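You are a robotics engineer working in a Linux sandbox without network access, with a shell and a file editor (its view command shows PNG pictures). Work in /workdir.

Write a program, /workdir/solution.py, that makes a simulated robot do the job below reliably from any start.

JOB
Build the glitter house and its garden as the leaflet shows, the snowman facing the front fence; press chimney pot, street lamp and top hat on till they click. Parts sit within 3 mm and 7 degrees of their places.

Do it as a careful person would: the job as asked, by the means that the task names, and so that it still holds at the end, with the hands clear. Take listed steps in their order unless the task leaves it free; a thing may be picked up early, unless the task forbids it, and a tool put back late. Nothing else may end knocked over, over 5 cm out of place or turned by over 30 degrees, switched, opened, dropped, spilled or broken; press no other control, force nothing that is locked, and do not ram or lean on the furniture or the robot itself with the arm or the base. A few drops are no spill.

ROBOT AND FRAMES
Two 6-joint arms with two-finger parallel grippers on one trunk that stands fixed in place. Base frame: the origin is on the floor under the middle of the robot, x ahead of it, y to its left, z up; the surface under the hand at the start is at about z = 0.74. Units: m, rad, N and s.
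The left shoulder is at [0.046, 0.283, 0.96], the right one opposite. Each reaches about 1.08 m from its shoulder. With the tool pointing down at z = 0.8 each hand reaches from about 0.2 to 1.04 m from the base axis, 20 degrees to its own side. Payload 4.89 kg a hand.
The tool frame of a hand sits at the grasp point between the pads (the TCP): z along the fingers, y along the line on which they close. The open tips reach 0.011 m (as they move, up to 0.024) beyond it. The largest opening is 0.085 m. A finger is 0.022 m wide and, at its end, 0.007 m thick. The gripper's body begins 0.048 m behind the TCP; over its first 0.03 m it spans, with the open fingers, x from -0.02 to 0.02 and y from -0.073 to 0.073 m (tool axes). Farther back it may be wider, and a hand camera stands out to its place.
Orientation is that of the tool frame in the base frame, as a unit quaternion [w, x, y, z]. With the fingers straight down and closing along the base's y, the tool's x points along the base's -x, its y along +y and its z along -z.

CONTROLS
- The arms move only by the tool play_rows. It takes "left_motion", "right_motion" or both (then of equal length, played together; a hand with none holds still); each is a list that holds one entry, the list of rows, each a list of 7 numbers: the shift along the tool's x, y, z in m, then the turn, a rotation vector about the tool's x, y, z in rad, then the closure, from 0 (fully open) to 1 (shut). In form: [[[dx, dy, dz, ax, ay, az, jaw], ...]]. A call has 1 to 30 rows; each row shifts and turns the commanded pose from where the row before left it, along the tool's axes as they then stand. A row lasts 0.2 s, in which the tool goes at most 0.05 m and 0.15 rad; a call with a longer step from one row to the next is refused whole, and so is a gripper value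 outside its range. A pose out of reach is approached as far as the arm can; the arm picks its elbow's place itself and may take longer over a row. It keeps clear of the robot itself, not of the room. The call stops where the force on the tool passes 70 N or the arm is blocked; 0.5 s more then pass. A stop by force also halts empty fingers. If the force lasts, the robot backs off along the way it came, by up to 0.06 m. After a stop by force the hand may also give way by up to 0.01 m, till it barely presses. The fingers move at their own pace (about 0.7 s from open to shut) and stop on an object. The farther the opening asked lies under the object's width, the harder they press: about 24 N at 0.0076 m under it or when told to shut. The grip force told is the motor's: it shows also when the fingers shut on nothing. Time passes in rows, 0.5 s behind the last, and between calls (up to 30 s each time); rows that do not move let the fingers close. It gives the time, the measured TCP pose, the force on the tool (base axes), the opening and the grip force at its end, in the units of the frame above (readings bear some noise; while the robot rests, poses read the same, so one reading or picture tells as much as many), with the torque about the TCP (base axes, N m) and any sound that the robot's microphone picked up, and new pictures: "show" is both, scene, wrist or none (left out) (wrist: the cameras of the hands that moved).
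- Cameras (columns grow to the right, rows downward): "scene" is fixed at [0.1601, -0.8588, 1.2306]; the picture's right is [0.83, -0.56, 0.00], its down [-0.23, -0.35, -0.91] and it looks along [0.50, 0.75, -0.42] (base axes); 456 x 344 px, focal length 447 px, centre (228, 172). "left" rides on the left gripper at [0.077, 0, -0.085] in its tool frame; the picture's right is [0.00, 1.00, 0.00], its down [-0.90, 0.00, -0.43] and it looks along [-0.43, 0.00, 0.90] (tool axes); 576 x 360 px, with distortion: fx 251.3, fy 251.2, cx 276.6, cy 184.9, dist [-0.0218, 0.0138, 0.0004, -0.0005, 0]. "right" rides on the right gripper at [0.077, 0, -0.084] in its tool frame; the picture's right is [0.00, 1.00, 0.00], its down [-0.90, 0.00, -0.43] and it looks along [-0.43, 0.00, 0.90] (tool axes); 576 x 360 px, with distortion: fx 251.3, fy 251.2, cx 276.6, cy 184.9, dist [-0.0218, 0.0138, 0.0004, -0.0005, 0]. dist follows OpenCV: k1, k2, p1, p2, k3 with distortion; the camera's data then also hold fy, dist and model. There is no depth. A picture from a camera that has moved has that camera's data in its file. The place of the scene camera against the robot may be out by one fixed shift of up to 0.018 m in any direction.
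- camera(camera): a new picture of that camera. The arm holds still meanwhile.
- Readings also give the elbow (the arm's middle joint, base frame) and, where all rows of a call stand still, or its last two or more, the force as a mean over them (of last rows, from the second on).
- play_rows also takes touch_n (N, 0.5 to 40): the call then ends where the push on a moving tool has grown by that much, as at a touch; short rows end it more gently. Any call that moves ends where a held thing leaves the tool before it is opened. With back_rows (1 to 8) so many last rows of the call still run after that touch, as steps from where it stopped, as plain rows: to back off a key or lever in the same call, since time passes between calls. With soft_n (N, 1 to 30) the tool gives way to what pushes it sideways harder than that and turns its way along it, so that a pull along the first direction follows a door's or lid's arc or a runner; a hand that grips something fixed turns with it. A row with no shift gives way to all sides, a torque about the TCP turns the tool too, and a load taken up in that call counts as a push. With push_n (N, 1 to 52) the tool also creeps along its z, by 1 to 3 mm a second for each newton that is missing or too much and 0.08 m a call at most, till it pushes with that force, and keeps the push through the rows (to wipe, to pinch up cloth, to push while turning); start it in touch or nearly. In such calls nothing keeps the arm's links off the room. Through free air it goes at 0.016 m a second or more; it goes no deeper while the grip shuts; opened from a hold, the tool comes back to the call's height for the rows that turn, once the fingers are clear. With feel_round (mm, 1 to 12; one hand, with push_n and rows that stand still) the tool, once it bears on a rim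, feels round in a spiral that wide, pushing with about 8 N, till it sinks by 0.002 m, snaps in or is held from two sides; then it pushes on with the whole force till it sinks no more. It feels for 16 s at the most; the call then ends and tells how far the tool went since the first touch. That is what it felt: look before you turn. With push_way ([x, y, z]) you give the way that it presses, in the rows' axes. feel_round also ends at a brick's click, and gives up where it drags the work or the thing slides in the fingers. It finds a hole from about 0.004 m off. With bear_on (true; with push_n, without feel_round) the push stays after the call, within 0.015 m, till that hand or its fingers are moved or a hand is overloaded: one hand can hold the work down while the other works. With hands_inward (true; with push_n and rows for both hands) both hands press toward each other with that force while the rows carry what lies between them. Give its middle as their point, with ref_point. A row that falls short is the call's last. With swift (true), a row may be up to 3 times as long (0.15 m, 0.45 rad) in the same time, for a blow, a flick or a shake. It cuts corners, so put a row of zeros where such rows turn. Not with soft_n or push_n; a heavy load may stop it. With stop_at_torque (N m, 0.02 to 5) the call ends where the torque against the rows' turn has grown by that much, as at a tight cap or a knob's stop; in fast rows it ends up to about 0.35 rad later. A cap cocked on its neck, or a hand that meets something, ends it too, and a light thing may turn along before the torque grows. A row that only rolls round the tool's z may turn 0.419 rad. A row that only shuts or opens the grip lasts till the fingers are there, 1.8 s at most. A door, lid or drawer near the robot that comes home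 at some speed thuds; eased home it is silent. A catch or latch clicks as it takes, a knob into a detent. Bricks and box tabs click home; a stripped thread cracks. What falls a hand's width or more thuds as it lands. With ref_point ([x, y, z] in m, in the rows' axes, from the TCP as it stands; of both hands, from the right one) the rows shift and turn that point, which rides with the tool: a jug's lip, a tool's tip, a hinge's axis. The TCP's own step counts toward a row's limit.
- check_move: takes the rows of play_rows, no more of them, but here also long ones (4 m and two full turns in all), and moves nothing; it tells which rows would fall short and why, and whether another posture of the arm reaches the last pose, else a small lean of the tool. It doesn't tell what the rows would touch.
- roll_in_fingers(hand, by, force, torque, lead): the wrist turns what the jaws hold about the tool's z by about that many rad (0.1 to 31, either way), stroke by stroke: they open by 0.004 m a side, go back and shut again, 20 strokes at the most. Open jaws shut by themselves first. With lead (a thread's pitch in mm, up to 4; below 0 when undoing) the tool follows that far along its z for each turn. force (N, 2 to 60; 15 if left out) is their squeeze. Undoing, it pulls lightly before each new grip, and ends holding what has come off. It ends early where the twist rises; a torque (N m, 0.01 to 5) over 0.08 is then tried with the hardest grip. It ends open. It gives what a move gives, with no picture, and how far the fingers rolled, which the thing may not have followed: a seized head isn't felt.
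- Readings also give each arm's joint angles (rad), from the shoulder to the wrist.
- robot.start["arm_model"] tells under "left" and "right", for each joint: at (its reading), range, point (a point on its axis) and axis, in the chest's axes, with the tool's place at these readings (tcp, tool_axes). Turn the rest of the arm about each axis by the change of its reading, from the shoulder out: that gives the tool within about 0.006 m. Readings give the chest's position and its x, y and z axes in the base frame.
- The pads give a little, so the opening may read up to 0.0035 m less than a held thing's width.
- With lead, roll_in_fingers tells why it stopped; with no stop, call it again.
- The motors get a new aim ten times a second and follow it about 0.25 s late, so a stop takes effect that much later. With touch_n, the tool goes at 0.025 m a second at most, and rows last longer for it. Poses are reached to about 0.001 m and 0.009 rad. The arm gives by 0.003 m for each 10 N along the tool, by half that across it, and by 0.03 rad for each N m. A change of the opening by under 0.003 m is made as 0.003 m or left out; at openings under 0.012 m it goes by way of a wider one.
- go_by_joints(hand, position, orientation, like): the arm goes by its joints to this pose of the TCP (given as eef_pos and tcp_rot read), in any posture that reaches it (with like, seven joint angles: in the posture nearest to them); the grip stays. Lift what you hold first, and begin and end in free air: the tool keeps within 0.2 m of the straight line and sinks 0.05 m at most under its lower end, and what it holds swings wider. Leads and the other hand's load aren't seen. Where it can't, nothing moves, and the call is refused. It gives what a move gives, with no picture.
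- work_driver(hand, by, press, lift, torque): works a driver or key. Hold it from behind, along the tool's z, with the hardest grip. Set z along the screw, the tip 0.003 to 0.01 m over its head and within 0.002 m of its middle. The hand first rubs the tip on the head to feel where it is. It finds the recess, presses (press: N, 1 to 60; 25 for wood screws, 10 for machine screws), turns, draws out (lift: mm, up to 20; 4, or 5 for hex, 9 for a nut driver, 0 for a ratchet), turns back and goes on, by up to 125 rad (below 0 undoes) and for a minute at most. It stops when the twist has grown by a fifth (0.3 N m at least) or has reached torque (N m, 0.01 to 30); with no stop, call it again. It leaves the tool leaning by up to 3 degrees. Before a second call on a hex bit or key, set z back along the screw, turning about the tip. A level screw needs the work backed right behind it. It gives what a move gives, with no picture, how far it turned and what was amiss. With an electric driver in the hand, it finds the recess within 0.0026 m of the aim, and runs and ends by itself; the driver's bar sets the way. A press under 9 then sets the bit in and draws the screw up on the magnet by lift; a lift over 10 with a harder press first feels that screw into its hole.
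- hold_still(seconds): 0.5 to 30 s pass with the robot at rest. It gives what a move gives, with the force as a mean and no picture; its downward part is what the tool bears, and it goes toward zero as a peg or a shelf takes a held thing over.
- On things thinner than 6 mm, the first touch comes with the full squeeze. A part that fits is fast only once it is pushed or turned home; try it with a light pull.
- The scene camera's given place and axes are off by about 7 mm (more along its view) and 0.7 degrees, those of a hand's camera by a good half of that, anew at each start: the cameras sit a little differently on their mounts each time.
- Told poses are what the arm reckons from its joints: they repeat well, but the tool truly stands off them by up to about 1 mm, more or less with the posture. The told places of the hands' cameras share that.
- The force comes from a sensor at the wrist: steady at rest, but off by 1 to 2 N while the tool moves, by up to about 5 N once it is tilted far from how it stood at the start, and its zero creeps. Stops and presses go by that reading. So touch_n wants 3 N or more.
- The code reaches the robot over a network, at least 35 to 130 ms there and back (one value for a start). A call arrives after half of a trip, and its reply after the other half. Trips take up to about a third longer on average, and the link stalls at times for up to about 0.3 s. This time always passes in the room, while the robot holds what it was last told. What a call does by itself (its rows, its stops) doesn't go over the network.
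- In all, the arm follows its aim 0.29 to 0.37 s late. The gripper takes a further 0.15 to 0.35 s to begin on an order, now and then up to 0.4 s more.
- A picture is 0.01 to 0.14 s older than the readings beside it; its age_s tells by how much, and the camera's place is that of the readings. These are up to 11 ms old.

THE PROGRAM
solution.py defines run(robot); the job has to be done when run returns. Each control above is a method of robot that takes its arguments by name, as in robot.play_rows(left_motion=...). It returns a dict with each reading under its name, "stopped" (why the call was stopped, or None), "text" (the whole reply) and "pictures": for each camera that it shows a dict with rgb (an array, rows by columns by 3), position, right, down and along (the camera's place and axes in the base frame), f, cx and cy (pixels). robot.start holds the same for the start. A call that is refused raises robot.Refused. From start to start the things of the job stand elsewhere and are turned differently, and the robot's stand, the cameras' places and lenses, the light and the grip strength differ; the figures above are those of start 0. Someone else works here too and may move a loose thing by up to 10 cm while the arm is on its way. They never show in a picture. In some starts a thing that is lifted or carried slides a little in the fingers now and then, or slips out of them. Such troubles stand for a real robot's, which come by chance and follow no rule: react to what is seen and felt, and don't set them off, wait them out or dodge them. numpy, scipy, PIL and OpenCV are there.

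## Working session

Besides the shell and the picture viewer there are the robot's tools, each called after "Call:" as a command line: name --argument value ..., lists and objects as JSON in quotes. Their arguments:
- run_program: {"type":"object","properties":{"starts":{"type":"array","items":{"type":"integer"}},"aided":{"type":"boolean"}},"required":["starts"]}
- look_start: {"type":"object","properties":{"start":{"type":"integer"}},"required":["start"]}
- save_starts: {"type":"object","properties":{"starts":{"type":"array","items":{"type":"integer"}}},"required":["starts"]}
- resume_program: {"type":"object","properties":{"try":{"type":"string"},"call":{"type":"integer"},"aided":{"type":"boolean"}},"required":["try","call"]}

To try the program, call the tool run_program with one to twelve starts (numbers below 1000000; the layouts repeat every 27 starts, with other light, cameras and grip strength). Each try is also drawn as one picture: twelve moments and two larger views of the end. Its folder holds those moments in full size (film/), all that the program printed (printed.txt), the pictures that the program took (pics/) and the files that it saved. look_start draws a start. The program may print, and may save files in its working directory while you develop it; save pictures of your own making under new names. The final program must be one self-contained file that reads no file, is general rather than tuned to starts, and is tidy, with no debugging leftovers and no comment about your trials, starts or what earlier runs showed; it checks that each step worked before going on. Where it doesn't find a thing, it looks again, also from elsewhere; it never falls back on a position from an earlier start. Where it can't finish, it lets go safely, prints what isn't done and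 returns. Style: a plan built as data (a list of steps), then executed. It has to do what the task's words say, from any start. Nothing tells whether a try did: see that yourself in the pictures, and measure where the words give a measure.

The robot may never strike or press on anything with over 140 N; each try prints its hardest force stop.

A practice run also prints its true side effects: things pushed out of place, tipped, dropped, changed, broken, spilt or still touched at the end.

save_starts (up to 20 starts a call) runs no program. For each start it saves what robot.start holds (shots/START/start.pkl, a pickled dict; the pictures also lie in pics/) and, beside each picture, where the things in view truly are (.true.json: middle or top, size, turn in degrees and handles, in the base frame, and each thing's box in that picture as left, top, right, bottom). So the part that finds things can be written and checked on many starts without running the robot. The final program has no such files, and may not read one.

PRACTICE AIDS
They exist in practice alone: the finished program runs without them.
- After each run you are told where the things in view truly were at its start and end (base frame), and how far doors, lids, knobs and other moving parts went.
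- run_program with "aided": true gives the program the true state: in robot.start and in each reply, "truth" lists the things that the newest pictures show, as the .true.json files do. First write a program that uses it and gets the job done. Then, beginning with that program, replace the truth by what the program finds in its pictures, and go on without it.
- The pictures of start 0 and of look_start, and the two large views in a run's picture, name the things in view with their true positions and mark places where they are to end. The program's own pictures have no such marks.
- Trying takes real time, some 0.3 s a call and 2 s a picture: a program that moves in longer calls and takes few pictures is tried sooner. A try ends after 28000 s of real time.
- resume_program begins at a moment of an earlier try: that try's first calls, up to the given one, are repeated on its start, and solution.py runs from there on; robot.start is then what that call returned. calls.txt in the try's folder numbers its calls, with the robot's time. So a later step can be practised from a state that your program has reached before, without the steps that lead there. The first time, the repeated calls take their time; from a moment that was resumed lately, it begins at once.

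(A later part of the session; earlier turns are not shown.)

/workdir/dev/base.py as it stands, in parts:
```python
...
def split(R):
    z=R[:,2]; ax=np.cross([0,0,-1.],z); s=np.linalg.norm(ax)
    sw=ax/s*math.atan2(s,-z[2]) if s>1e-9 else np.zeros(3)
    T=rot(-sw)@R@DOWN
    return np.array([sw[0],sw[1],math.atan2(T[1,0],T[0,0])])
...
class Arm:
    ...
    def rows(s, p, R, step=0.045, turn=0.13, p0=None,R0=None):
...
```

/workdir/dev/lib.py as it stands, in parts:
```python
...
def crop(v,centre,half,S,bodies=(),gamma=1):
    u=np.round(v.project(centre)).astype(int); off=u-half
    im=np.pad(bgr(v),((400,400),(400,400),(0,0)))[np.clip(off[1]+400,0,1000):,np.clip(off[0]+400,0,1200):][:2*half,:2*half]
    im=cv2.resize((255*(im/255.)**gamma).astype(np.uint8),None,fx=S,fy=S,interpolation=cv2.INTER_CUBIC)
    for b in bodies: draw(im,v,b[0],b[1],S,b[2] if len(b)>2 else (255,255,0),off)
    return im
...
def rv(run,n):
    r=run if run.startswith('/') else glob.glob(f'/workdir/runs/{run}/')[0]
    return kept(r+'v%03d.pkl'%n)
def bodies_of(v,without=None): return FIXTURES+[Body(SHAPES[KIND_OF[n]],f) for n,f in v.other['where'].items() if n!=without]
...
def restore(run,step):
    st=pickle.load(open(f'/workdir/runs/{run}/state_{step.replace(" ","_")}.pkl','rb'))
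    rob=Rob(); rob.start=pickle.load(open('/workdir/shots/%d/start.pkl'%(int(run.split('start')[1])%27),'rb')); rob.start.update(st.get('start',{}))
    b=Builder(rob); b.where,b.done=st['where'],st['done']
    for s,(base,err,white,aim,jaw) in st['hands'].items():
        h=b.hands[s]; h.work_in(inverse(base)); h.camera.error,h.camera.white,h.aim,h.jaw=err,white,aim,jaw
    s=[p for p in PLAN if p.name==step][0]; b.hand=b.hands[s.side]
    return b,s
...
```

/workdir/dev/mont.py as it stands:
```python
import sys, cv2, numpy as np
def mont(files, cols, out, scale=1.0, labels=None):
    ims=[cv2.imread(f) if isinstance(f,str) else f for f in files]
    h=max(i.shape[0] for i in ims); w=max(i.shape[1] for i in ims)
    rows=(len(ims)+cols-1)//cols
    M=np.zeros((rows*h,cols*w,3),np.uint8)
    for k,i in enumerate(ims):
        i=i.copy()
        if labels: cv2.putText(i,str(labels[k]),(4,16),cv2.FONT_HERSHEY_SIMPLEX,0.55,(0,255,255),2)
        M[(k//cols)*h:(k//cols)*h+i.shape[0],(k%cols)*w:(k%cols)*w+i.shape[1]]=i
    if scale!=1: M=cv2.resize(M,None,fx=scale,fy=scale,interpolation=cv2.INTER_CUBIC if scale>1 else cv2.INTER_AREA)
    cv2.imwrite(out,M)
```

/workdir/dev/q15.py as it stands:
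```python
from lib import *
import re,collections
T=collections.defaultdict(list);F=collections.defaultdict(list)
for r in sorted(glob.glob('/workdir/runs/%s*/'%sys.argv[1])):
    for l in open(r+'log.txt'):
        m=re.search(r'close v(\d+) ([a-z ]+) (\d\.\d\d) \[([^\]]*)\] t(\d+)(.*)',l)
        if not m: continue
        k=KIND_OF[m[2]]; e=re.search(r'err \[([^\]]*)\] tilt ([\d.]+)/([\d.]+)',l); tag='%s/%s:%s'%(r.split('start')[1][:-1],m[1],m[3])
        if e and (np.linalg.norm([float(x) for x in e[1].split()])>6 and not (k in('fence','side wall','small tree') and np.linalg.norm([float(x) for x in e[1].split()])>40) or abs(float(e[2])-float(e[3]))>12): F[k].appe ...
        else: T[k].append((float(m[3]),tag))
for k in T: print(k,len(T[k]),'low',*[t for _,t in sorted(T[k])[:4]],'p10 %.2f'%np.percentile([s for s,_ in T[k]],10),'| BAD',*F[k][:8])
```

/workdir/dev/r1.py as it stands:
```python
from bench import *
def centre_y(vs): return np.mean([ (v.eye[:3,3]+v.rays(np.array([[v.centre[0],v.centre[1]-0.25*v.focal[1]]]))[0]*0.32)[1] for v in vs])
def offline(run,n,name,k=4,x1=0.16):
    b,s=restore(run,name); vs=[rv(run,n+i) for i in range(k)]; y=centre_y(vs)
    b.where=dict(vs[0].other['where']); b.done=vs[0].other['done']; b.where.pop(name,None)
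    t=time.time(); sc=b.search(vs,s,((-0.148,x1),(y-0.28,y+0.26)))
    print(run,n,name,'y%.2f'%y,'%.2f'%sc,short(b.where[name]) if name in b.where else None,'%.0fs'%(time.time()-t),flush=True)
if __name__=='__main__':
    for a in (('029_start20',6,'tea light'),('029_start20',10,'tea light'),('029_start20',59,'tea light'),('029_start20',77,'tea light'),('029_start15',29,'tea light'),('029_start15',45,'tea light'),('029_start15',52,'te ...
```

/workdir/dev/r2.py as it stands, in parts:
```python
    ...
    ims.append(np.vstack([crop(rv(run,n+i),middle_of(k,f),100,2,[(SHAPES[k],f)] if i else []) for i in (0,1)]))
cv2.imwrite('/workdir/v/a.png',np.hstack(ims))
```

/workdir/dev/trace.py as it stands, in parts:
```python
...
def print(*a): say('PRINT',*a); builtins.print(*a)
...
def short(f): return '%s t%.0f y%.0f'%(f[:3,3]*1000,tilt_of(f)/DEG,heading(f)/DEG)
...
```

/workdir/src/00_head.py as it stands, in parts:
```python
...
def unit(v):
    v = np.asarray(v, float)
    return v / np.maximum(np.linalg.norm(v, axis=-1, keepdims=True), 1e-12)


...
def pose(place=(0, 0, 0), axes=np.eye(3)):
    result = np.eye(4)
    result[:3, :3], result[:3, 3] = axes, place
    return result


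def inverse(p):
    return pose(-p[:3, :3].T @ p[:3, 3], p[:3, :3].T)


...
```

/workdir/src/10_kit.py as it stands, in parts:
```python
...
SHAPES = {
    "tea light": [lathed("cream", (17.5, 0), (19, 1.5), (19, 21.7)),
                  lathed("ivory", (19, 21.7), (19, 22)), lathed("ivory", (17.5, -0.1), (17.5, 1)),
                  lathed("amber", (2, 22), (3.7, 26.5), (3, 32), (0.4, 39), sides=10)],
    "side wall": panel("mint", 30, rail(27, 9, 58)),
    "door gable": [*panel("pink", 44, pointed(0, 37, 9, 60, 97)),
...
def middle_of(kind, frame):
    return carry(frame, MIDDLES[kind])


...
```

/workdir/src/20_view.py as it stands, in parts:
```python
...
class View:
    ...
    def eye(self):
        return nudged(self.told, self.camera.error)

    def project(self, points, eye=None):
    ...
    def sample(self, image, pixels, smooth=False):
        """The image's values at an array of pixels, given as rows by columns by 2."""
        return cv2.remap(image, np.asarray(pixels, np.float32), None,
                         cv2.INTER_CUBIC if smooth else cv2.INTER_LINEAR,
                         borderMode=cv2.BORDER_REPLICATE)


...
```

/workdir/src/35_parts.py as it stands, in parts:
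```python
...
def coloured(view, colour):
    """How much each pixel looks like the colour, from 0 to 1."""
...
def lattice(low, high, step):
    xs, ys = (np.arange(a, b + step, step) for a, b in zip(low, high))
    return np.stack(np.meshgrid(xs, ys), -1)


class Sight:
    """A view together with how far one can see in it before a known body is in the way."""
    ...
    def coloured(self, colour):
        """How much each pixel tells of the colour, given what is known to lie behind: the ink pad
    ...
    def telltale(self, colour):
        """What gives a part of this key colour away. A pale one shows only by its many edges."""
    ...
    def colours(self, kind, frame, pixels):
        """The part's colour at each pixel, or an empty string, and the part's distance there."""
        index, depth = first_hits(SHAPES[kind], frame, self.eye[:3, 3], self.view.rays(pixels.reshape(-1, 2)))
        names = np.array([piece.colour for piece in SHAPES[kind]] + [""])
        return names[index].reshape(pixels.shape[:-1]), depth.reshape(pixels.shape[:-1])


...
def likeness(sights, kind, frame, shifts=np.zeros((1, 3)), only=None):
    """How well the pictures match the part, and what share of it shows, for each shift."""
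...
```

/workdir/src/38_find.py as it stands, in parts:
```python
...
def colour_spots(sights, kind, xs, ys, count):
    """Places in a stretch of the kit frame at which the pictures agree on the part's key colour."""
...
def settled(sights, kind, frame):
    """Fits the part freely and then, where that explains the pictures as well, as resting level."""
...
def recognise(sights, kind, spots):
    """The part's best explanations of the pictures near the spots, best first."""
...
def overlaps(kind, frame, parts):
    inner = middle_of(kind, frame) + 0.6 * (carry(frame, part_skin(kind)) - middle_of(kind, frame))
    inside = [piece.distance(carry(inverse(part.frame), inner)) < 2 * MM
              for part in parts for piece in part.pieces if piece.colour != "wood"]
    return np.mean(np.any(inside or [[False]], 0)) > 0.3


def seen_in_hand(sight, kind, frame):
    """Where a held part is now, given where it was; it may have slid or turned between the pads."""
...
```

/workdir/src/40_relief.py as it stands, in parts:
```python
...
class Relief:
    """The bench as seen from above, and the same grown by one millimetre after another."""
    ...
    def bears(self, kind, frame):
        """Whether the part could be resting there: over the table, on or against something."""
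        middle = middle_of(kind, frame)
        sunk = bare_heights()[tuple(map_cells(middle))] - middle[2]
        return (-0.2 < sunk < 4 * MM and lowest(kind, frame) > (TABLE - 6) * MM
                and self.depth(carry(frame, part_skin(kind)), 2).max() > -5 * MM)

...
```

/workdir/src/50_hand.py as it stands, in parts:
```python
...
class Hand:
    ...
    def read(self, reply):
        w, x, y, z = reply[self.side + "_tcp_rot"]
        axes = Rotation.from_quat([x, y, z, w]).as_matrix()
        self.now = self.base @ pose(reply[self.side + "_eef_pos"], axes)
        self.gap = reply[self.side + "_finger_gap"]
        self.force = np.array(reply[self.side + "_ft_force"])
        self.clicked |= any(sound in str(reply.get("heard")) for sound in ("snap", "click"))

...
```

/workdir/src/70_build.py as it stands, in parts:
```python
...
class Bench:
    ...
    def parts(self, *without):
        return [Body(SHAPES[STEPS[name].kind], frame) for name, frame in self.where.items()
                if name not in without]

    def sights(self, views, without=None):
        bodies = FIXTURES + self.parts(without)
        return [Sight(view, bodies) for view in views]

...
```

```bash
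cd /workdir/dev; cat show.py sum.py steps.py | head -60; sed -n '/== STEP top hat/,/== STEP gate/p' ../runs/030_start38/log.txt | cut -c1-170 | head -70
```

```text
# show.py run "step" [max lines] [skip]: condensed log of one step
import sys,re
L=open(f'/workdir/runs/{sys.argv[1]}/log.txt').read(); n=int(sys.argv[3]) if len(sys.argv)>3 else 30; k=int(sys.argv[4]) if len(sys.argv)>4 else 0
out=[]
for part in L.split('== STEP ')[1:]:
    if part.startswith(sys.argv[2]):
        for l in part.split('\n')[1:-1]:
            l=re.sub(r'^\[(\d+) \d+ \d+\]',r'\1',l).replace(sys.argv[2]+' ','').replace(sys.argv[2]+':',''); l=re.sub(r' +',' ',l).replace('[ ','[')
            l=l.replace('stopped stopped in row','stop').replace('; the commanded pose is now the measured one','')
            if 'it sank' not in l: out.append(l[:135])
print('\n'.join(out[k:k+n]),'\n(%d lines)'%len(out))
# anomalies in run logs: sum.py 026
import sys,glob,re
for r in sorted(glob.glob(f'/workdir/runs/{sys.argv[1]}*/'),key=lambda r:int(r[:-1].split('start')[1])):
    L=open(r+'log.txt').read().split('\n'); steps=[]; cur=['init',[]]
    for l in L:
        if '== STEP' in l: steps.append(cur); cur=[l.split('STEP ')[1],[]]
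        cur[1].append(l)
    steps.append(cur); o=[]
    for name,ls in steps:
        t='\n'.join(ls); c=lambda w:len(re.findall(w,t)); f=[]
        if c('] move ')>1: f.append('%dmv'%c('] move '))
        if c('] search')>(8 if name=='init' else 0) and name!='init': f.append('%dse'%c('] search'))
        if c('  touch')>2+c('] move '): f.append('%dto'%c('  touch'))
        if c('PRINT') and not c('PRINT The house'): f.append('%dP'%c('PRINT'))
        if c('BARRED'): f.append('%dB'%c('BARRED'))
        if c('NONE'): f.append('%dN'%c('NONE'))
        if name in('chimney pot','street lamp','top hat') and not c('heard snap'): f.append('NOSNAP')
        sc=[float(x) for x in re.findall(r'close v\d+ [a-z ]+ (\d\.\d\d)',t)]
        if sc and min(sc)<0.38: f.append('sc%.2f'%min(sc))
        if f: o.append(name+':'+','.join(f))
    ins=[m for m in re.findall(r'inspect ([a-z ]+) (\S+) (\w+)','\n'.join(L)) if float(m[1])<0.25 or m[2]!='True']
    print(r.split('/')[-2],L[-2].split(']')[0]+']',' | '.join(o),'INSP',*['%s %s %s;'%m for m in ins])
# per-step table for slip runs: steps.py RUN
import sys,glob,re,collections
tot=collections.defaultdict(lambda:[0,0,0])
for r in sorted(glob.glob(f'/workdir/runs/{sys.argv[1]}*/'),key=lambda r:int(r[:-1].split('start')[1])):
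    L=open(r+'log.txt').read(); o=[]
    for part in L.split('== STEP ')[1:]:
        name=part.split('\n')[0]; c=lambda w:len(re.findall(w,part))
        slip=c('SLIP ')+0; p=c('PRINT '+name); 
        tot[name][0]+=slip; tot[name][1]+=c('FAILED'); 
        if p>slip+0 or c('FAILED') or c('] move ')>2+slip or c('] search')>3: o.append('%s:%s%dP%dm%ds%s'%(name,'S'*slip,p,c('] move '),c('] search'),' FAIL' if c('FAILED') else ''))
    print(r.split('/')[-2],L.strip().split('\n')[-1][-12:],' | '.join(o))
print({k:v[:2] for k,v in tot.items()})
[577 1343 1575] == STEP top hat
[583 1354 1588] search v150 top hat 0.31 [ 40.2 -25.7  27.1] t147 y-60
[591 1373 1605] close v155 top hat 0.36 [ 45.6 -14.6  11.2] t150 y-100 -
[591 1373 1609] search v150 top hat 0.31 [ 40.2 -25.7  27.1] t147 y-60
[595 1384 1618] close v157 top hat NONE
[605 1408 1639] search v159 top hat 0.00 None
[614 1436 1662] search v163 top hat 0.05 None
[618 1450 1674] search v167 top hat 0.21 [144.6 348.2 -10.1] t105 y-139
[622 1459 1682] close v169 top hat 0.30 [143.6 346.9 -10. ] t105 y-139 -
[622 1459 1685] search v167 top hat 0.00 None
[628 1474 1696] close v171 top hat 0.35 [ 44.3 -14.6  12.6] t150 y-100 -
[628 1474 1698] NUDGE False [ 66.9 -27.9 139.6] t155 y-40
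[628 1474 1698] PRINT top hat: there is no room to take it
[628 1474 1698] == STEP snowman
[634 1492 1713] close v174 snowman 0.51 [ -3.2 -76.4  -8.8] t0 y0 -
[640 1506 1727] close v177 top hat 0.35 [ 39.5 -19.8  12.1] t105 y-99 -
[640 1506 1735] NUDGE False [ 51.6 -20.7 119.8] t155 y-60
[640 1506 1735] PRINT top hat: there is no room to take it
[640 1506 1735] == STEP snowman
[646 1526 1753] close v180 snowman 0.49 [ -3.2 -76.3  -8.9] t0 y-0 -
[652 1540 1766] close v183 top hat 0.37 [ 42.2 -15.2   8. ] t148 y-100 -
[652 1540 1769] NUDGE False [ 43.7 -30.6 103.1] t142 y-80
[652 1540 1769] PRINT top hat: there is no room to take it
[652 1540 1769] == STEP snowman
[660 1557 1788] search v186 top hat 0.00 None
[669 1583 1814] search v189 top hat 0.00 None
[678 1611 1838] search v193 top hat 0.05 None
[682 1624 1851] search v197 top hat 0.19 [144.8 348.2 -10. ] t105 y-139
[686 1634 1859] close v199 top hat 0.30 [146.  352.5  -3.7] t156 y-79 -
[686 1634 1862] search v197 top hat 0.00 None
[692 1650 1876] close v201 snowman 0.49 [ -3.3 -76.3  -8.9] t0 y-0 -
[700 1667 1890] close v203 top hat NONE
[700 1667 1890] PRINT top hat: it is not where it was last seen
[700 1667 1890] == STEP snowman
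[708 1684 1906] search v206 top hat 0.18 [104.7 146.8  -2.7] t149 y120
[713 1698 1917] close v209 top hat NONE
[713 1698 1921] search v206 top hat 0.00 None
[717 1708 1931] search v211 top hat 0.00 None
[723 1721 1943] search v213 top hat 0.00 None
[732 1747 1962] search v216 top hat 0.35 [ 37.9 -18.7   9.7] t101 y-122
[736 1756 1972] close v220 top hat 0.40 [ 38.4 -18.5  12.1] t102 y-122 -
[736 1756 1974] search v216 top hat 0.04 None
[740 1768 1984] close v222 snowman 0.50 [ -3.3 -76.1  -8.9] t0 y-0 -
[746 1781 1995] close v225 top hat 0.38 [ 40.4 -14.5   9.2] t148 y-120 -
[746 1781 1996] NUDGE False [ 45.7 -30.7 103.6] t142 y-80
[746 1781 1996] PRINT top hat: there is no room to take it
[746 1781 1996] == STEP snowman
[752 1797 2010] close v228 snowman 0.50 [ -3.3 -76.4  -9. ] t0 y0 -
[758 1810 2021] close v231 top hat 0.36 [ 40.4 -15.5   9.3] t146 y-120 -
[758 1810 2022] NUDGE False [ 49.1 -48.2 111. ] t142 y-80
[758 1810 2022] PRINT top hat: there is no room to take it
[758 1810 2022] == STEP snowman
[766 1826 2036] search v234 top hat 0.00 None
[775 1852 2056] search v237 top hat 0.00 None
[784 1880 2075] search v241 top hat 0.05 None
[788 1892 2086] search v245 top hat 0.22 [143.1 341.1  -1. ] t105 y-141
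[794 1904 2095] close v247 top hat NONE
[794 1904 2098] search v245 top hat 0.00 None
[800 1920 2111] close v249 snowman 0.49 [ -3.3 -76.3  -8.9] t0 y-0 -
[806 1932 2125] search v251 top hat 0.36 [ 44.5 -17.7  14.4] t107 y-99
[810 1942 2133] close v254 top hat NONE
[810 1942 2136] search v251 top hat 0.00 None
[820 1967 2158] search v256 top hat 0.00 None
[829 1995 2178] search v260 top hat 0.05 None
[833 2008 2189] search v264 top hat 0.19 [146.3 354.4  -3.7] t150 y-80
[839 2018 2198] close v266 top hat NONE
[839 2018 2200] search v264 top hat 0.00 None
[839 2018 2200] PRINT top hat: it is not where it was last seen
[839 2018 2200] == STEP snowman
[845 2034 2213] close v269 snowman 0.49 [ -3.1 -76.1  -9.1] t0 y0 -
```

```bash
cd /workdir/dev; sed -n '/== STEP street lamp/,/== STEP snow/p' ../runs/030_start32/log.txt | cut -c1-170 | awk '/touch/{n++; if(n>4&&n<17)next} {print}' | head -50; for s in 27 28 29 30 31 32 33 34 35 36 37 38; do echo -n "$s: "; sed -n '1,/== STEP tea/p' ../runs/030_start$s/log.txt | grep close | awk '{printf "%s ", $6" "$7" "$8" "$9";"}'; echo; done
```

```text
[446 1217 1712] == STEP street lamp
[453 1234 1727] close v120 street lamp 0.67 [-120.6 -374.8   -5. ] t88 y-6 -
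[455 1234 1730] move 1.1 take 0.2 lean 28 open 30 leave 0.7 lean 60 open 28 to [-28. -14.   0.] t0 y0
[461 1248 1742] picked gap 11.5 f 32
[465 1255 1752] inhand v123 street lamp 0.47 moved [-0.1 -0.   0.2] | prior - | fit -
[468 1262 1761]   touch [ 1.6 -0.5  8.4] [-1.5 -2.2  1.3]
[472 1268 1770]   touch [-0.1 -1.1  8.3] [-1.2 -2.4  0.6]
[476 1273 1782]   touch [-1.6 -0.3  8. ] [-1.  -2.1  0.5]
[480 1279 1792]   touch [-0.6  1.5  7.9] [-1.1 -2.3  0.9]
[532 1353 1918]   touch [1.2 3.  8. ] [-1.2 -1.8  0.8]
[536 1359 1927]   touch [ 3.4 -0.2  8.1] [-2.2 -1.8  0.6]
[540 1365 1936]   touch [ 1.8 -3.2  8.1] [-1.5 -1.9  0.7]
[545 1374 1947] inhand v124 street lamp 0.73 moved [ 1.1 -0.8 -5.4] | prior - | fit -
[548 1381 1953]   touch [0.6 0.4 0.1] [ 0.5  0.9 -1. ]
[549 1383 1954] PRINT street lamp: it found no way in
[557 1400 1968] close v126 street lamp 0.68 [-119.5 -374.6   -5. ] t88 y-13 -
[559 1400 1970] move 1.2 take 0.2 lean 28 open 30 leave 0.7 lean 60 open 28 to [-28. -14.   0.] t0 y0
[565 1414 1982] picked gap 11.5 f 32
[569 1421 1991] inhand v129 street lamp 0.41 moved [ 0.2 -0.1  0.2] | prior - | fit -
[572 1428 1998]   touch [-0.1 -0.1  6.2] [-1.8 -1.4  0.2]
[576 1433 2007]   touch [-1.  -1.7  7.9] [-1.1 -1.9  1.4]
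[580 1440 2017]   touch [-1.  -0.1  1.1] [-1.4 -1.8  1. ]
[581 1441 2021]   push 8 [-1.   0.   0.7] [-1.3 -1.9  8.3]
[582 1443 2025]   heard snap
[582 1443 2025]   push 13 [-0.7  0.  -0.5] [-1.2 -3.  13.7]
[591 1462 2042] close v130 street lamp 0.64 [-27.9 -14.1   0. ] t0 y2 -
[591 1462 2042] == STEP snowman
27: chimney pot 0.37 [; chimney pot 0.38 [; chimney pot NONE ; 
28: snowman 0.51 [ -58.8; left fence 0.47 [-66.4; side fence 0.62 [; 
29: left fence 0.54 [; side fence 0.61 [; 
30: middle fence 0.44 [-65.5; left fence 0.54 [; side fence 0.72 [; middle fence NONE ; middle fence NONE ; middle fence NONE ; middle fence NONE ; middle fence NONE ; 
31: snowman 0.54 [ -59.4; side fence 0.70 [; 
32: snowman 0.52 [ -59.7; chimney pot 0.52 [; right fence 0.51 [-64.4; middle fence 0.35 [-64.7; left fence 0.61 [; side fence 0.62 [; middle fence NONE ; middle fence NONE ; middle fence NONE ; middle fence NONE ; middle fence NONE ; 
33: chimney pot 0.57 [-142.3; side fence 0.67 [; 
34: chimney pot 0.49 [; right fence 0.38 [-65.; middle fence 0.51 [; left fence 0.41 [-65.3; side fence 0.60 [; right fence NONE ; left fence NONE ; right fence NONE ; right fence NONE ; right fence NONE ; left fence NONE ; right fence NONE ; left fence NONE ; right fence NONE ; left fence NONE ; 
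35: snowman 0.54 [ -56.1; left fence 0.51 [-64.2; side fence 0.58 [; 
36: left fence 0.52 [-65.7; side fence 0.62 [; 
37: middle fence 0.53 [-66.2; left fence 0.57 [; side fence 0.68 [; 
38: snowman 0.51 [ -59.1; tea light 0.64 [; top hat NONE ; left fence 0.57 [; side fence 0.60 [; 
```

```bash
cd /workdir/dev; sed -n '/== STEP top hat/,/== STEP gate/p' ../runs/030_start38/log.txt | cut -c1-170 | sed -n '71,120p' | grep -v "touch\|push"; grep "top hat" ../runs/030_start38/log.txt | head -12 | cut -c1-150; grep -n "CONTRA" ../runs/030_start38/log.txt
```

```text
[854 2058 2233] search v271 top hat 0.44 [ 51.2 -13.8  10.5] t150 y-180
[858 2070 2243] close v275 top hat 0.31 [ 42.5 -18.6  12. ] t105 y-101 -
[858 2070 2247] search v271 top hat 0.00 None
[866 2087 2262] search v277 top hat 0.00 None
[875 2110 2282] search v280 top hat 0.33 [-104.7 -343.2  -13.1] t0 y1
[880 2124 2294] close v284 top hat 0.61 [-105.1 -343.3  -13. ] t0 y-38 -
[885 2136 2303] close v286 top hat 0.60 [-105.  -343.3  -13. ] t0 y104 -
[887 2136 2304] move 0.8 take 0.1 lean 10 open 34 leave 0.2 lean 10 open 32 to [ -3.1 -76.1  41.9] t0 y0
[893 2151 2313] picked gap 15.1 f 23
[896 2155 2318] inhand v289 top hat 0.77 moved [ 1.1 -0.  -3. ] | prior - | fit -
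[898 2161 2326]   heard snap
[906 2177 2338] close v290 top hat 0.60 [ -4.1 -76.   42.8] t3 y-0 -
[906 2177 2338] == STEP gate
[23 49 248] search v6 top hat 0.00 None
[32 105 302] search v6 top hat 0.00 None
[39 126 322] search v14 top hat 0.00 None
[45 142 344] search v17 top hat 0.00 None
[49 156 362] search v20 top hat 0.18 [142.2 355.7  -5.7] t120 y-161
[55 167 372] close v22 top hat NONE
[55 167 376] search v20 top hat 0.00 None
[577 1343 1575] == STEP top hat
[583 1354 1588] search v150 top hat 0.31 [ 40.2 -25.7  27.1] t147 y-60
[591 1373 1605] close v155 top hat 0.36 [ 45.6 -14.6  11.2] t150 y-100 -
[591 1373 1609] search v150 top hat 0.31 [ 40.2 -25.7  27.1] t147 y-60
[595 1384 1618] close v157 top hat NONE
34:[99 285 491] CONTRADICTS v39 tea light
36:[101 288 494] CONTRADICTS v40 tea light
```

```bash
cd /workdir/dev; cat > r5.py <<'E'
from r1 import *
run='030_start38'; P=np.array([-0.105,-0.3433,-0.013]); f=pose(P); rows=[]
for n0 in (6,159,280):
    vs=[rv(run,n0+i) for i in range(4)]
    row=[]
    for v in vs:
        a=crop(v,P,30,3); s=Sight(v,bodies_of(v,'top hat')); u=np.round(v.project(P)).astype(int)
        t=np.pad(s.telltale('black'),400)[u[1]+370:u[1]+430,u[0]+370:u[0]+430]
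        row.append(np.vstack([a,cv2.resize(np.repeat((t*255).astype(np.uint8)[...,None],3,2),None,fx=3,fy=3)[45:135]]))
    rows.append(np.hstack(row))
    b,s=restore(run,'top hat'); b.where=dict(rv(run,n0+4).other['where']); b.where.pop('top hat',None); ss=b.sights(vs); y=centre_y(vs)
    print(n0,'y%.2f'%y,[np.round(p*1000) for p in colour_spots(ss,'top hat',(-0.148,0.16),(y-0.28,y+0.26),12)],'true score %.2f'%settled(ss,'top hat',f).score, vs[0].camera.white)
cv2.imwrite('/workdir/v/a.png',np.vstack(rows))
E
./py r5.py
```

```text
6 y-0.28 [array([-106., -343.,   -5.]), array([ 134., -328.,  -11.])] true score 0.32 [0.845 0.836 0.823]Traceback (most recent call last):
  File "/workdir/dev/r5.py", line 9, in <module>
    row.append(np.vstack([a,cv2.resize(np.repeat((t*255).astype(np.uint8)[...,None],3,2),None,fx=3,fy=3)[45:135]]))
                            ~~~~~~~~~~^^^^^^^^^^^^^^^^^^^^^^^^^^^^^^^^^^^^^^^^^^^^^^^^^^^^^^^^^^^^^^^^^^
cv2.error: OpenCV(4.12.0) /io/opencv/modules/imgproc/src/resize.cpp:4208: error: (-215:Assertion failed) !ssize.empty() in function 'resize'
```

View /workdir/v/a.png

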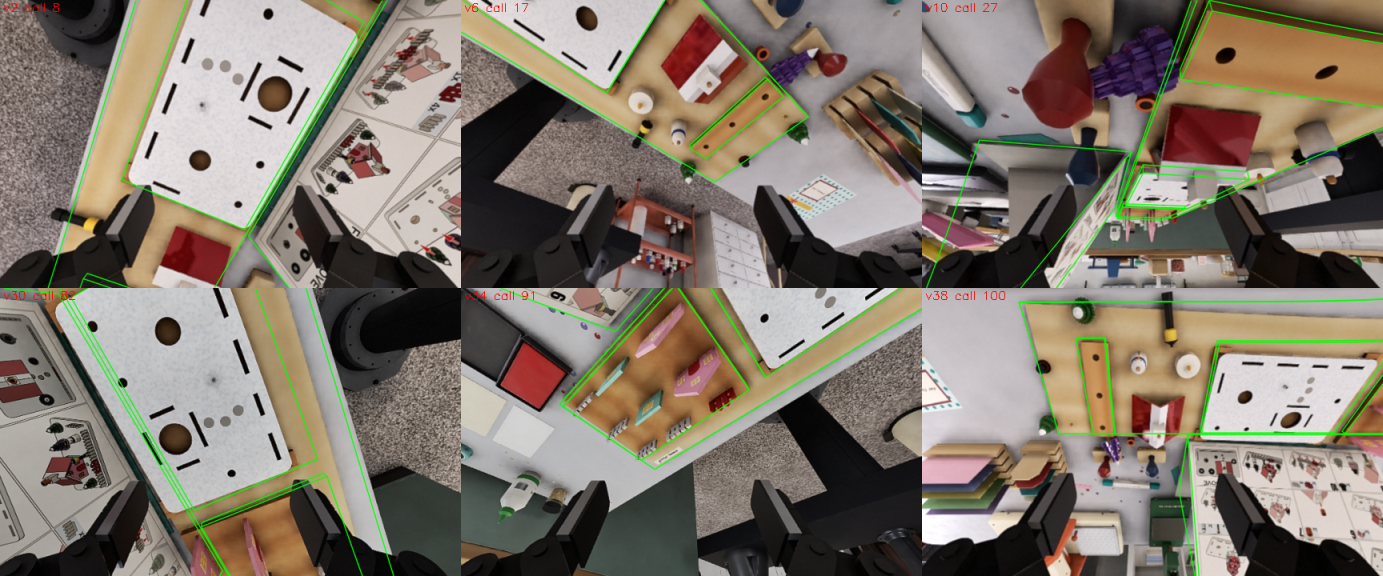

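```bash
cd /workdir/dev; cat > r5.py <<'E'
from r1 import *
run='030_start38'; P=np.array([-0.105,-0.3433,-0.013]); f=pose(P); rows=[]
for n0 in (6,159,280):
    vs=[rv(run,n0+i) for i in range(4 if n0!=159 else 3)]
    row=[]
    for v in vs:
        row.append(crop(v,P,30,4))
    rows.append(np.hstack(row+[row[0]*0]*(4-len(row))))
    b,s=restore(run,'top hat'); b.where=dict(rv(run,n0+4).other['where']); b.where.pop('top hat',None); ss=b.sights(vs); y=centre_y(vs)
    sp=colour_spots(ss,'top hat',(-0.148,0.16),(y-0.28,y+0.26),5)
    print(n0,'y%.2f'%y,[np.round(p*1000) for p in sp],'true score %.2f'%settled(ss,'top hat',f).score, vs[0].camera.white)
    R=Relief(b.parts())
    for o in recognise(ss,'top hat',sp): print('   %.2f'%o.score,short(o.frame),R.bears('top hat',o.frame),overlaps('top hat',o.frame,R.parts))
    print('   likeness',likeness(ss,'top hat',f))
cv2.imwrite('/workdir/v/a.png',np.vstack(rows))
E
./py r5.py
```

```text
6 y-0.28 [array([-106., -343.,   -5.]), array([ 134., -328.,  -11.])] true score 0.32 [0.845 0.836 0.823]
   0.26 [ 117.1 -320.2   -5.2] t150 y-160 True True
   0.26 [ 117.4 -319.6   -6.2] t149 y-180 True True
   0.25 [ 117.5 -318.2   -5. ] t149 y120 True True
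   0.25 [ 129.1 -322.4   -6.1] t180 y-179 True True
   0.20 [ 117.8 -319.6  -10. ] t105 y140 True True
   likeness (array([0.412]), array([0.976]))
159 y0.01 [array([-148.,   61.,   31.]), array([ 146., -233.,   12.]), array([ 137., -167.,   48.]), array([ 38., -32.,  31.]), array([-64.,  28.,   7.])] true score 0.10 [0.845 0.836 0.823]
   0.16 [ 152.  -239.5   14.3] t148 y160 False False
   0.09 [ 159.4 -248.3    7.2] t105 y-80 False False
   0.08 [ 156.  -237.9   10.4] t119 y120 False False
   0.03 [ 161.2 -248.8    8. ] t105 y-60 False False
   0.01 [ 154.7 -239.5    8. ] t105 y140 False False
   likeness (array([0.115]), array([0.989]))
280 y-0.28 [array([-106., -343.,   -5.]), array([ 143., -235.,   55.]), array([ 158., -439.,   55.]), array([-145., -136.,   19.])] true score 0.33 [0.845 0.836 0.823]
   0.32 [-104.6 -343.2  -13.1] t0 y1 True False
   0.31 [-106.4 -341.7  -16.1] t29 y-79 True False
   0.17 [ 153.2 -242.3   14.2] t148 y-160 False False
   0.15 [ 153.2 -239.5   13.9] t148 y160 False False
   0.14 [ 153.6 -240.5   14.2] t149 y-180 False False
   likeness (array([0.427]), array([0.98]))
```

View /workdir/v/a.png

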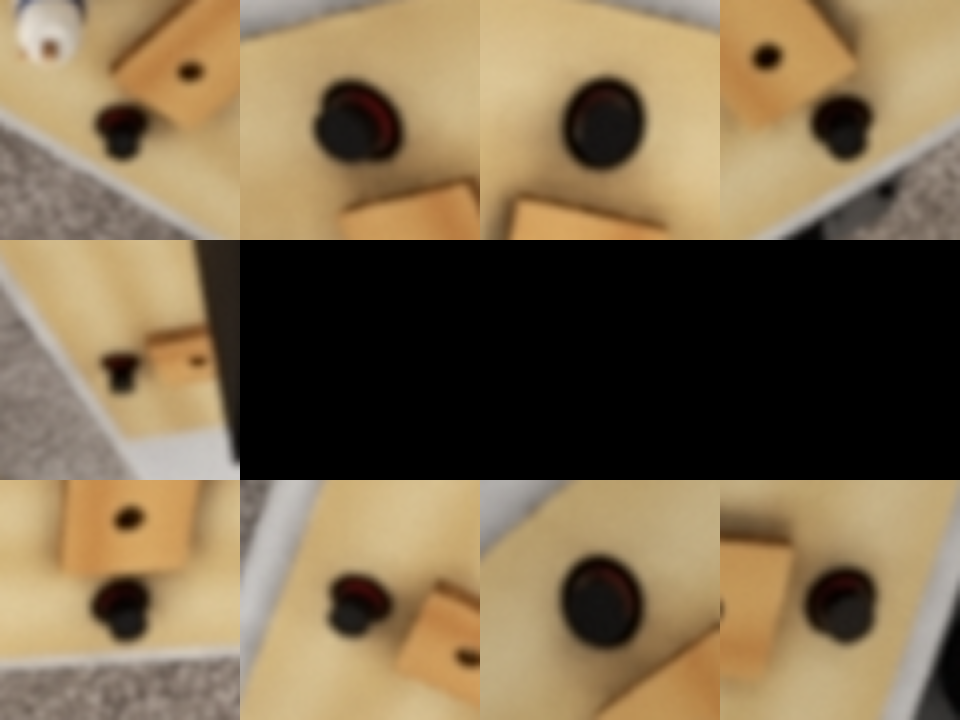

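```bash
cd /workdir/dev; cat > r6.py <<'E'
from r1 import *
run='030_start38'; P=np.array([-0.105,-0.3433,-0.013]); f=pose(P)
rows=[]
for n in (6,7,8,9,284):
    v=rv(run,n); s=Sight(v,bodies_of(v,'top hat')); u=np.round(v.project(P)).astype(int); px=lattice(u-20,u+19,1)
    names,_=s.colours('top hat',f,px); coloured(v,'red'); H=[v.sample(c,px) for c in v.cache['hsv']]
    for c in ('black','red'):
        m=names==c; print(n,c,m.sum(),'hue',np.percentile((H[0][m]+180)%360-180,[10,50,90]).round(),'sat',np.percentile(H[1][m],[10,50,90]).round(2),'val',np.percentile(H[2][m],[10,50,90]).round(2),'member %.2f'%v.sample(coloured(v,c),px)[m].mean(), 'match %.2f'%likeness([s],'top hat',f,only=c)[0][0])
E
./py r6.py; ./py - <<'E'
import sys; sys.argv=['','030']
exec(open('/workdir/dev/q15.py').read())
E
./py sum.py 030
```

```text
6 black 150 hue [13. 32. 38.] sat [0.21 0.43 0.68] val [0.09 0.28 0.58] member 0.37 match 0.40
6 red 18 hue [ 9. 14. 28.] sat [0.57 0.74 0.86] val [0.12 0.18 0.24] member 0.20 match 0.24
7 black 385 hue [11. 28. 36.] sat [0.08 0.42 0.74] val [0.11 0.18 0.48] member 0.46 match 0.47
7 red 33 hue [ 3.  4. 15.] sat [0.58 0.82 0.84] val [0.16 0.21 0.25] member 0.77 match 0.40
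8 black 410 hue [14. 29. 37.] sat [0.07 0.39 0.57] val [0.1  0.15 0.48] member 0.54 match 0.54
8 red 22 hue [10. 18. 31.] sat [0.36 0.53 0.65] val [0.12 0.15 0.18] member 0.14 match 0.12
9 black 205 hue [17. 33. 38.] sat [0.13 0.4  0.59] val [0.07 0.2  0.55] member 0.49 match 0.50
9 red 23 hue [10. 17. 28.] sat [0.4  0.47 0.58] val [0.08 0.09 0.14] member 0.00 match 0.00
284 black 971 hue [ 9. 28. 34.] sat [0.2  0.34 0.53] val [0.06 0.16 0.35] member 0.71 match 0.68
284 red 168 hue [ 0.  2. 20.] sat [0.49 0.77 0.88] val [0.12 0.2  0.25] member 0.56 match 0.52
chimney pot 30 low 27/10:0.37 27/21:0.38 34/10:0.49 38/85:0.50 p10 0.50 | BAD
tea light 39 low 27/47:0.47 27/55:0.47 27/67:0.47 27/71:0.48 p10 0.48 | BAD
snowman 34 low 29/100:0.48 32/137:0.49 38/180:0.49 38/201:0.49 p10 0.49 | BAD
fence 114 low 34/173:0.34 32/24:0.35 28/139:0.37 29/137:0.37 p10 0.42 | BAD
side wall 45 low 28/32:0.49 32/67:0.52 34/72:0.52 31/36:0.53 p10 0.54 | BAD
door gable 22 low 28/47:0.53 37/47:0.55 34/81:0.57 33/45:0.58 p10 0.57 | BAD
back gable 22 low 34/87:0.55 32/79:0.56 33/51:0.57 34/84:0.57 p10 0.57 | BAD
roof 24 low 35/63:0.64 29/58:0.66 38/93:0.67 29/54:0.68 p10 0.67 | BAD
tall tree 22 low 35/77:0.75 29/68:0.76 30/96:0.76 33/68:0.76 p10 0.76 | BAD
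small tree 45 low 28/84:0.66 35/96:0.71 33/82:0.74 35/91:0.74 p10 0.75 | BAD
street lamp 27 low 38/132:0.45 29/89:0.54 35/118:0.56 30/117:0.57 p10 0.57 | BAD
top hat 34 low 38/169:0.30 38/199:0.30 38/275:0.31 38/171:0.35 p10 0.35 | BAD
gate 22 low 28/112:0.59 28/115:0.61 34/146:0.61 32/147:0.62 p10 0.61 | BAD
030_start27 [447 977 1452] init:1N,sc0.37 | tea light:14mv,1se,2P INSP
030_start28 [646 1491 1814] side fence:sc0.37 INSP
030_start29 [650 1519 1897] side fence:sc0.37 INSP
030_start30 [711 1800 2261] init:5N | chimney pot:2mv INSP
030_start31 [722 1535 1924] top hat:18to INSP
030_start32 [823 1971 2586] init:5N,sc0.35 | tea light:1se | street lamp:2mv,23to,1P INSP
030_start33 [655 1550 1770] top hat:2mv INSP snowman 0.41 False;
030_start34 [725 2008 2740] init:10N | side fence:sc0.34 INSP
030_start35 [769 1756 2127] left wall:2mv,1se,1P | chimney pot:6to | left tree:2mv | street lamp:3mv,2se,2P,2B INSP
030_start36 [704 1562 1910] street lamp:16to INSP
030_start37 [646 1446 1806]  INSP
030_start38 [1075 2587 2770] init:1N | tea light:2mv,1se,1P | chimney pot:1P,NOSNAP | roof:1se | street lamp:2mv | top hat:6se,1P,1N,NOSNAP,sc0.30 | snowman:1P,sc0.35 | snowman:1P,sc0.37 | snowman:5se,1P,1N,sc0.30 | snowman:6se,1P,1N | snowman:1P,sc0.36 | snowman:11se,1P,3N | snowman:4se,sc0.31 INSP
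```

```bash
cd /workdir/dev; ./py show.py 030_start31 "top hat" 40;  ./py show.py 030_start36 "street lamp" 40; ./py show.py 030_start35 "chimney pot" 20; sed -n '/inspect roof/,$p' ../runs/030_start33/log.txt | cut -c1-150
```

```text
455 close v103 0.48 [109.2 -325.5 -16.4] t28 y2 -
457 move 0.9 take 0.2 lean 8 open 34 leave 0.2 lean 30 open 32 to [-4.2 -76.1 41.8] t0 y0
465 picked gap 15.6 f 33
468 inhand v106 0.79 moved [2.5 0. -2.3] | prior - | fit -
471 touch [0.5 0.1 9. ] [0.4 0.2 -0.1]
475 touch [-0.4 -1.8 8.9] [0.7 0.2 -0.1]
479 touch [-1.6 -0.1 9. ] [0.4 0.4 0.3]
483 touch [-0.6 1.6 9.1] [0.5 -0.1 -0.4]
487 touch [0.7 2. 9. ] [0.2 0.2 -0.2]
491 touch [1.2 -0.2 8.9] [0.4 0.1 0. ]
495 touch [0.5 -1.8 8.8] [0. -0.2 -0.3]
499 touch [-2.6 -1.5 9. ] [0.3 1. -0.2]
503 touch [-3.2 1.4 9.1] [0.7 0. -0.3]
507 touch [-0. 2.9 8.9] [0.4 -0.1 0.6]
511 touch [2.4 1.4 8.7] [0.4 -0.1 -0.8]
515 touch [2.6 -1.2 8.7] [0.4 0.2 0. ]
519 touch [-0.4 -3. 8.8] [0.2 1. 0.1]
523 touch [-1.7 -2.3 8.9] [0.7 -0.3 -0.4]
527 touch [-3.4 0.2 9.4] [0.5 -0.1 -0.1]
531 touch [-1.9 2.8 9.3] [0.8 0.1 -0.3]
535 touch [0.7 3.7 9. ] [0.2 -0.1 -0.5]
538 heard snap
539 touch [2.7 0.3 2.1] [2.1 -0.4 -1.4]
546 close v107 0.74 [-4.7 -75.6 42.8] t1 y3 - 
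(24 lines)
372 close v89 0.64 [-56. -290.1 -5. ] t87 y-61 -
374 move 1.4 take 0.6 lean 37 open 20 leave 0.6 lean 50 open 28 to [-28. -14. 0.] t0 y0
381 picked gap 11.5 f 27
385 inhand v92 0.45 moved [0. 0.1 1.4] | prior - | fit -
388 touch [0.2 0.1 8.5] [-0.3 -0.2 2.5]
392 touch [-0.7 -2. 8. ] [-0.8 -0.3 2.4]
396 touch [-2.3 0.1 7.8] [-0.1 0.4 2. ]
400 touch [-1.3 1.8 7.9] [-0.6 0.1 2.8]
404 touch [0.6 1.2 8.1] [-0.1 -0.1 3.2]
408 touch [1.2 0. 8.1] [-0.6 0.8 2.2]
412 touch [0.4 -1.7 8.1] [-0.6 0.8 2.1]
416 touch [-3.4 -1.3 7.5] [-0.4 0.1 2.4]
420 touch [-3. 2.1 7.6] [-0.3 -0.1 2.3]
424 touch [-0.3 2.9 8. ] [-0.5 0.1 2.6]
428 touch [1.9 1.3 7.9] [-0.6 0.3 2.1]
432 touch [2.1 -1.2 8. ] [0.1 0.3 2.6]
436 touch [-0.8 -3. 8. ] [0.1 -0.1 2.2]
440 touch [-2.6 -2.7 7.7] [0.4 0.2 1.9]
444 touch [-4.6 0. 0.7] [0.6 -0.1 4.6]
445 push 8 [-4.7 -0.1 -0. ] [0.7 -0.3 7.9]
446 push 13 [-4.9 -0.1 -0.1] [0.1 -0.6 13.9]
447 push 18 [-5. 0. -0.2] [-0.1 -1.2 17.8]
456 close v93 0.66 [-28.3 -13.8 0.3] t0 y-3 -
459 heard snap
459 touch [0.5 0.4 5.5] [-0.3 -0.6 1. ]
465 close v95 0.66 [-28.2 -13.6 0. ] t0 y1 - 
(26 lines)
278 close v70 0.64 [-125.3 -306. -12.7] t0 y-4 -
280 move 0.6 take 0.1 lean 0 open 33 leave 0.2 lean 0 open 31 to [41.4 30. 110. ] t0 y0
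286 picked gap 14.7 f 39
290 inhand v73 0.47 moved [-0.1 -0.1 0.1] | prior - | fit -
293 touch [-0.3 0.4 4.1] [-0.8 -0.5 0.2]
297 touch [-1.7 -0.6 4.3] [-0.4 0.1 0.2]
301 touch [-2.8 0.3 4.3] [-0.8 -0.2 0.1]
305 touch [-1.6 1.4 4.4] [-0.7 -0.6 0.2]
309 touch [0. 2.2 9.5] [-0.4 -0.5 -0.2]
313 touch [-1.1 0.6 4.1] [-0.6 0. 0.5]
314 push 8 [-0.6 0.3 3.1] [-1. -1.2 8.3]
315 push 13 [-0.6 0.2 2.7] [-0.6 -0.7 12.1]
316 heard snap
316 push 18 [-0.5 0.4 1.4] [-0.4 -0.9 17.6]
324 close v74 0.66 [41. 29.7 112.5] t1 y0 - 
(15 lines)
[654 1534 1744] inspect roof 0.65 True [39.9 29.8 40. ] t0 y0
[654 1534 1745] inspect chimney pot 0.61 True [ 40.   30.2 112.2] t2 y0
[654 1534 1746] inspect tall tree 0.78 True [ 63.7 -50.3  -9.2] t0 y95
[654 1534 1747] inspect back tree 0.77 True [  63.9 -110.3   -9.2] t0 y47
[654 1534 1748] inspect left tree 0.71 True [-4.4 95.7 -9.1] t0 y-46
[654 1534 1749] inspect street lamp 0.53 True [-28.3 -14.4  -0.7] t0 y-1
[654 1534 1751] inspect snowman 0.41 False [ -4.  -76.4  -9.1] t0 y-4
[654 1534 1752] inspect top hat 0.68 True [ -4.  -76.4  42. ] t1 y-1
[654 1534 1754] inspect gate 0.70 True [-64.4  30.   -9. ] t0 y0
[654 1534 1756] inspect right fence 0.41 True [-64.1 -83.8  -9. ] t0 y-0
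[654 1534 1757] inspect middle fence 0.37 True [-64.4 -24.3  -9. ] t0 y-0
[654 1534 1759] inspect left fence 0.41 True [-64.3  83.7  -9. ] t0 y0
[654 1534 1760] inspect side fence 0.43 True [ -28.3 -127.7   -9. ] t0 y90
[655 1550 1770] PRINT The house and its garden are built.
[655 1550 1770] END 330 MB
```

```bash
cd /workdir/dev; cat > r7.py <<'E'
from lib import *
cols=[]
for a in sys.argv[1:]:
    run,n=a.split('/'); n=int(n); v=rv(run,n); kind,f=pickle.load(open(f'/workdir/runs/{run}/h%03d.pkl'%n,'rb'))
    s=Sight(v,bodies_of(v)); r=seen_in_hand(s,kind,f); c=middle_of(kind,f)
    print(a,kind,'prior',short(f),'fit %.2f'%r.score,short(r.frame),'tool',short(v.tool),'ray',unit(c-v.eye[:3,3]).round(2),'held',(inverse(v.tool)@f)[:3,3]*1000)
    cols.append(np.vstack([crop(v,c,90,2,[],0.6),crop(v,c,90,2,[(SHAPES[kind],f),(SHAPES[kind],r.frame,(0,255,0))],0.6)]))
cv2.imwrite('/workdir/v/a.png',np.hstack(cols))
E
./py r7.py 030_start36/92 030_start32/123 030_start32/129 030_start31/106
```

```text
030_start36/92 street lamp prior [-27.9 -13.5  37.9] t0 y-0 fit 0.45 [-33.2 -13.4  39.7] t8 y-0 tool [-45.3 -13.6  78.1] t130 y180 ray [ 1.   -0.01  0.02] held [19.54   0.    39.193]
030_start32/123 street lamp prior [-27.7 -14.3  37.5] t0 y0 fit 0.47 [-32.8 -14.4  38. ] t8 y0 tool [-47.6 -14.4  79. ] t120 y-180 ray [0.99 0.01 0.14] held [25.906  0.    38.063]
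030_start32/129 street lamp prior [-28.  -14.5  37.5] t0 y-0 fit 0.41 [-27.8 -14.6  37.7] t0 y-0 tool [-47.6 -14.4  78.4] t120 y180 ray [0.99 0.   0.15] held [25.623 -0.    37.347]
030_start31/106 top hat prior [ -3.8 -75.9  80. ] t0 y0 fit 0.79 [ -1.3 -75.9  77.8] t1 y0 tool [-12.3 -76.1 109.9] t150 y180 ray [ 0.9   0.01 -0.43] held [ 7.278  0.    30.183]
```

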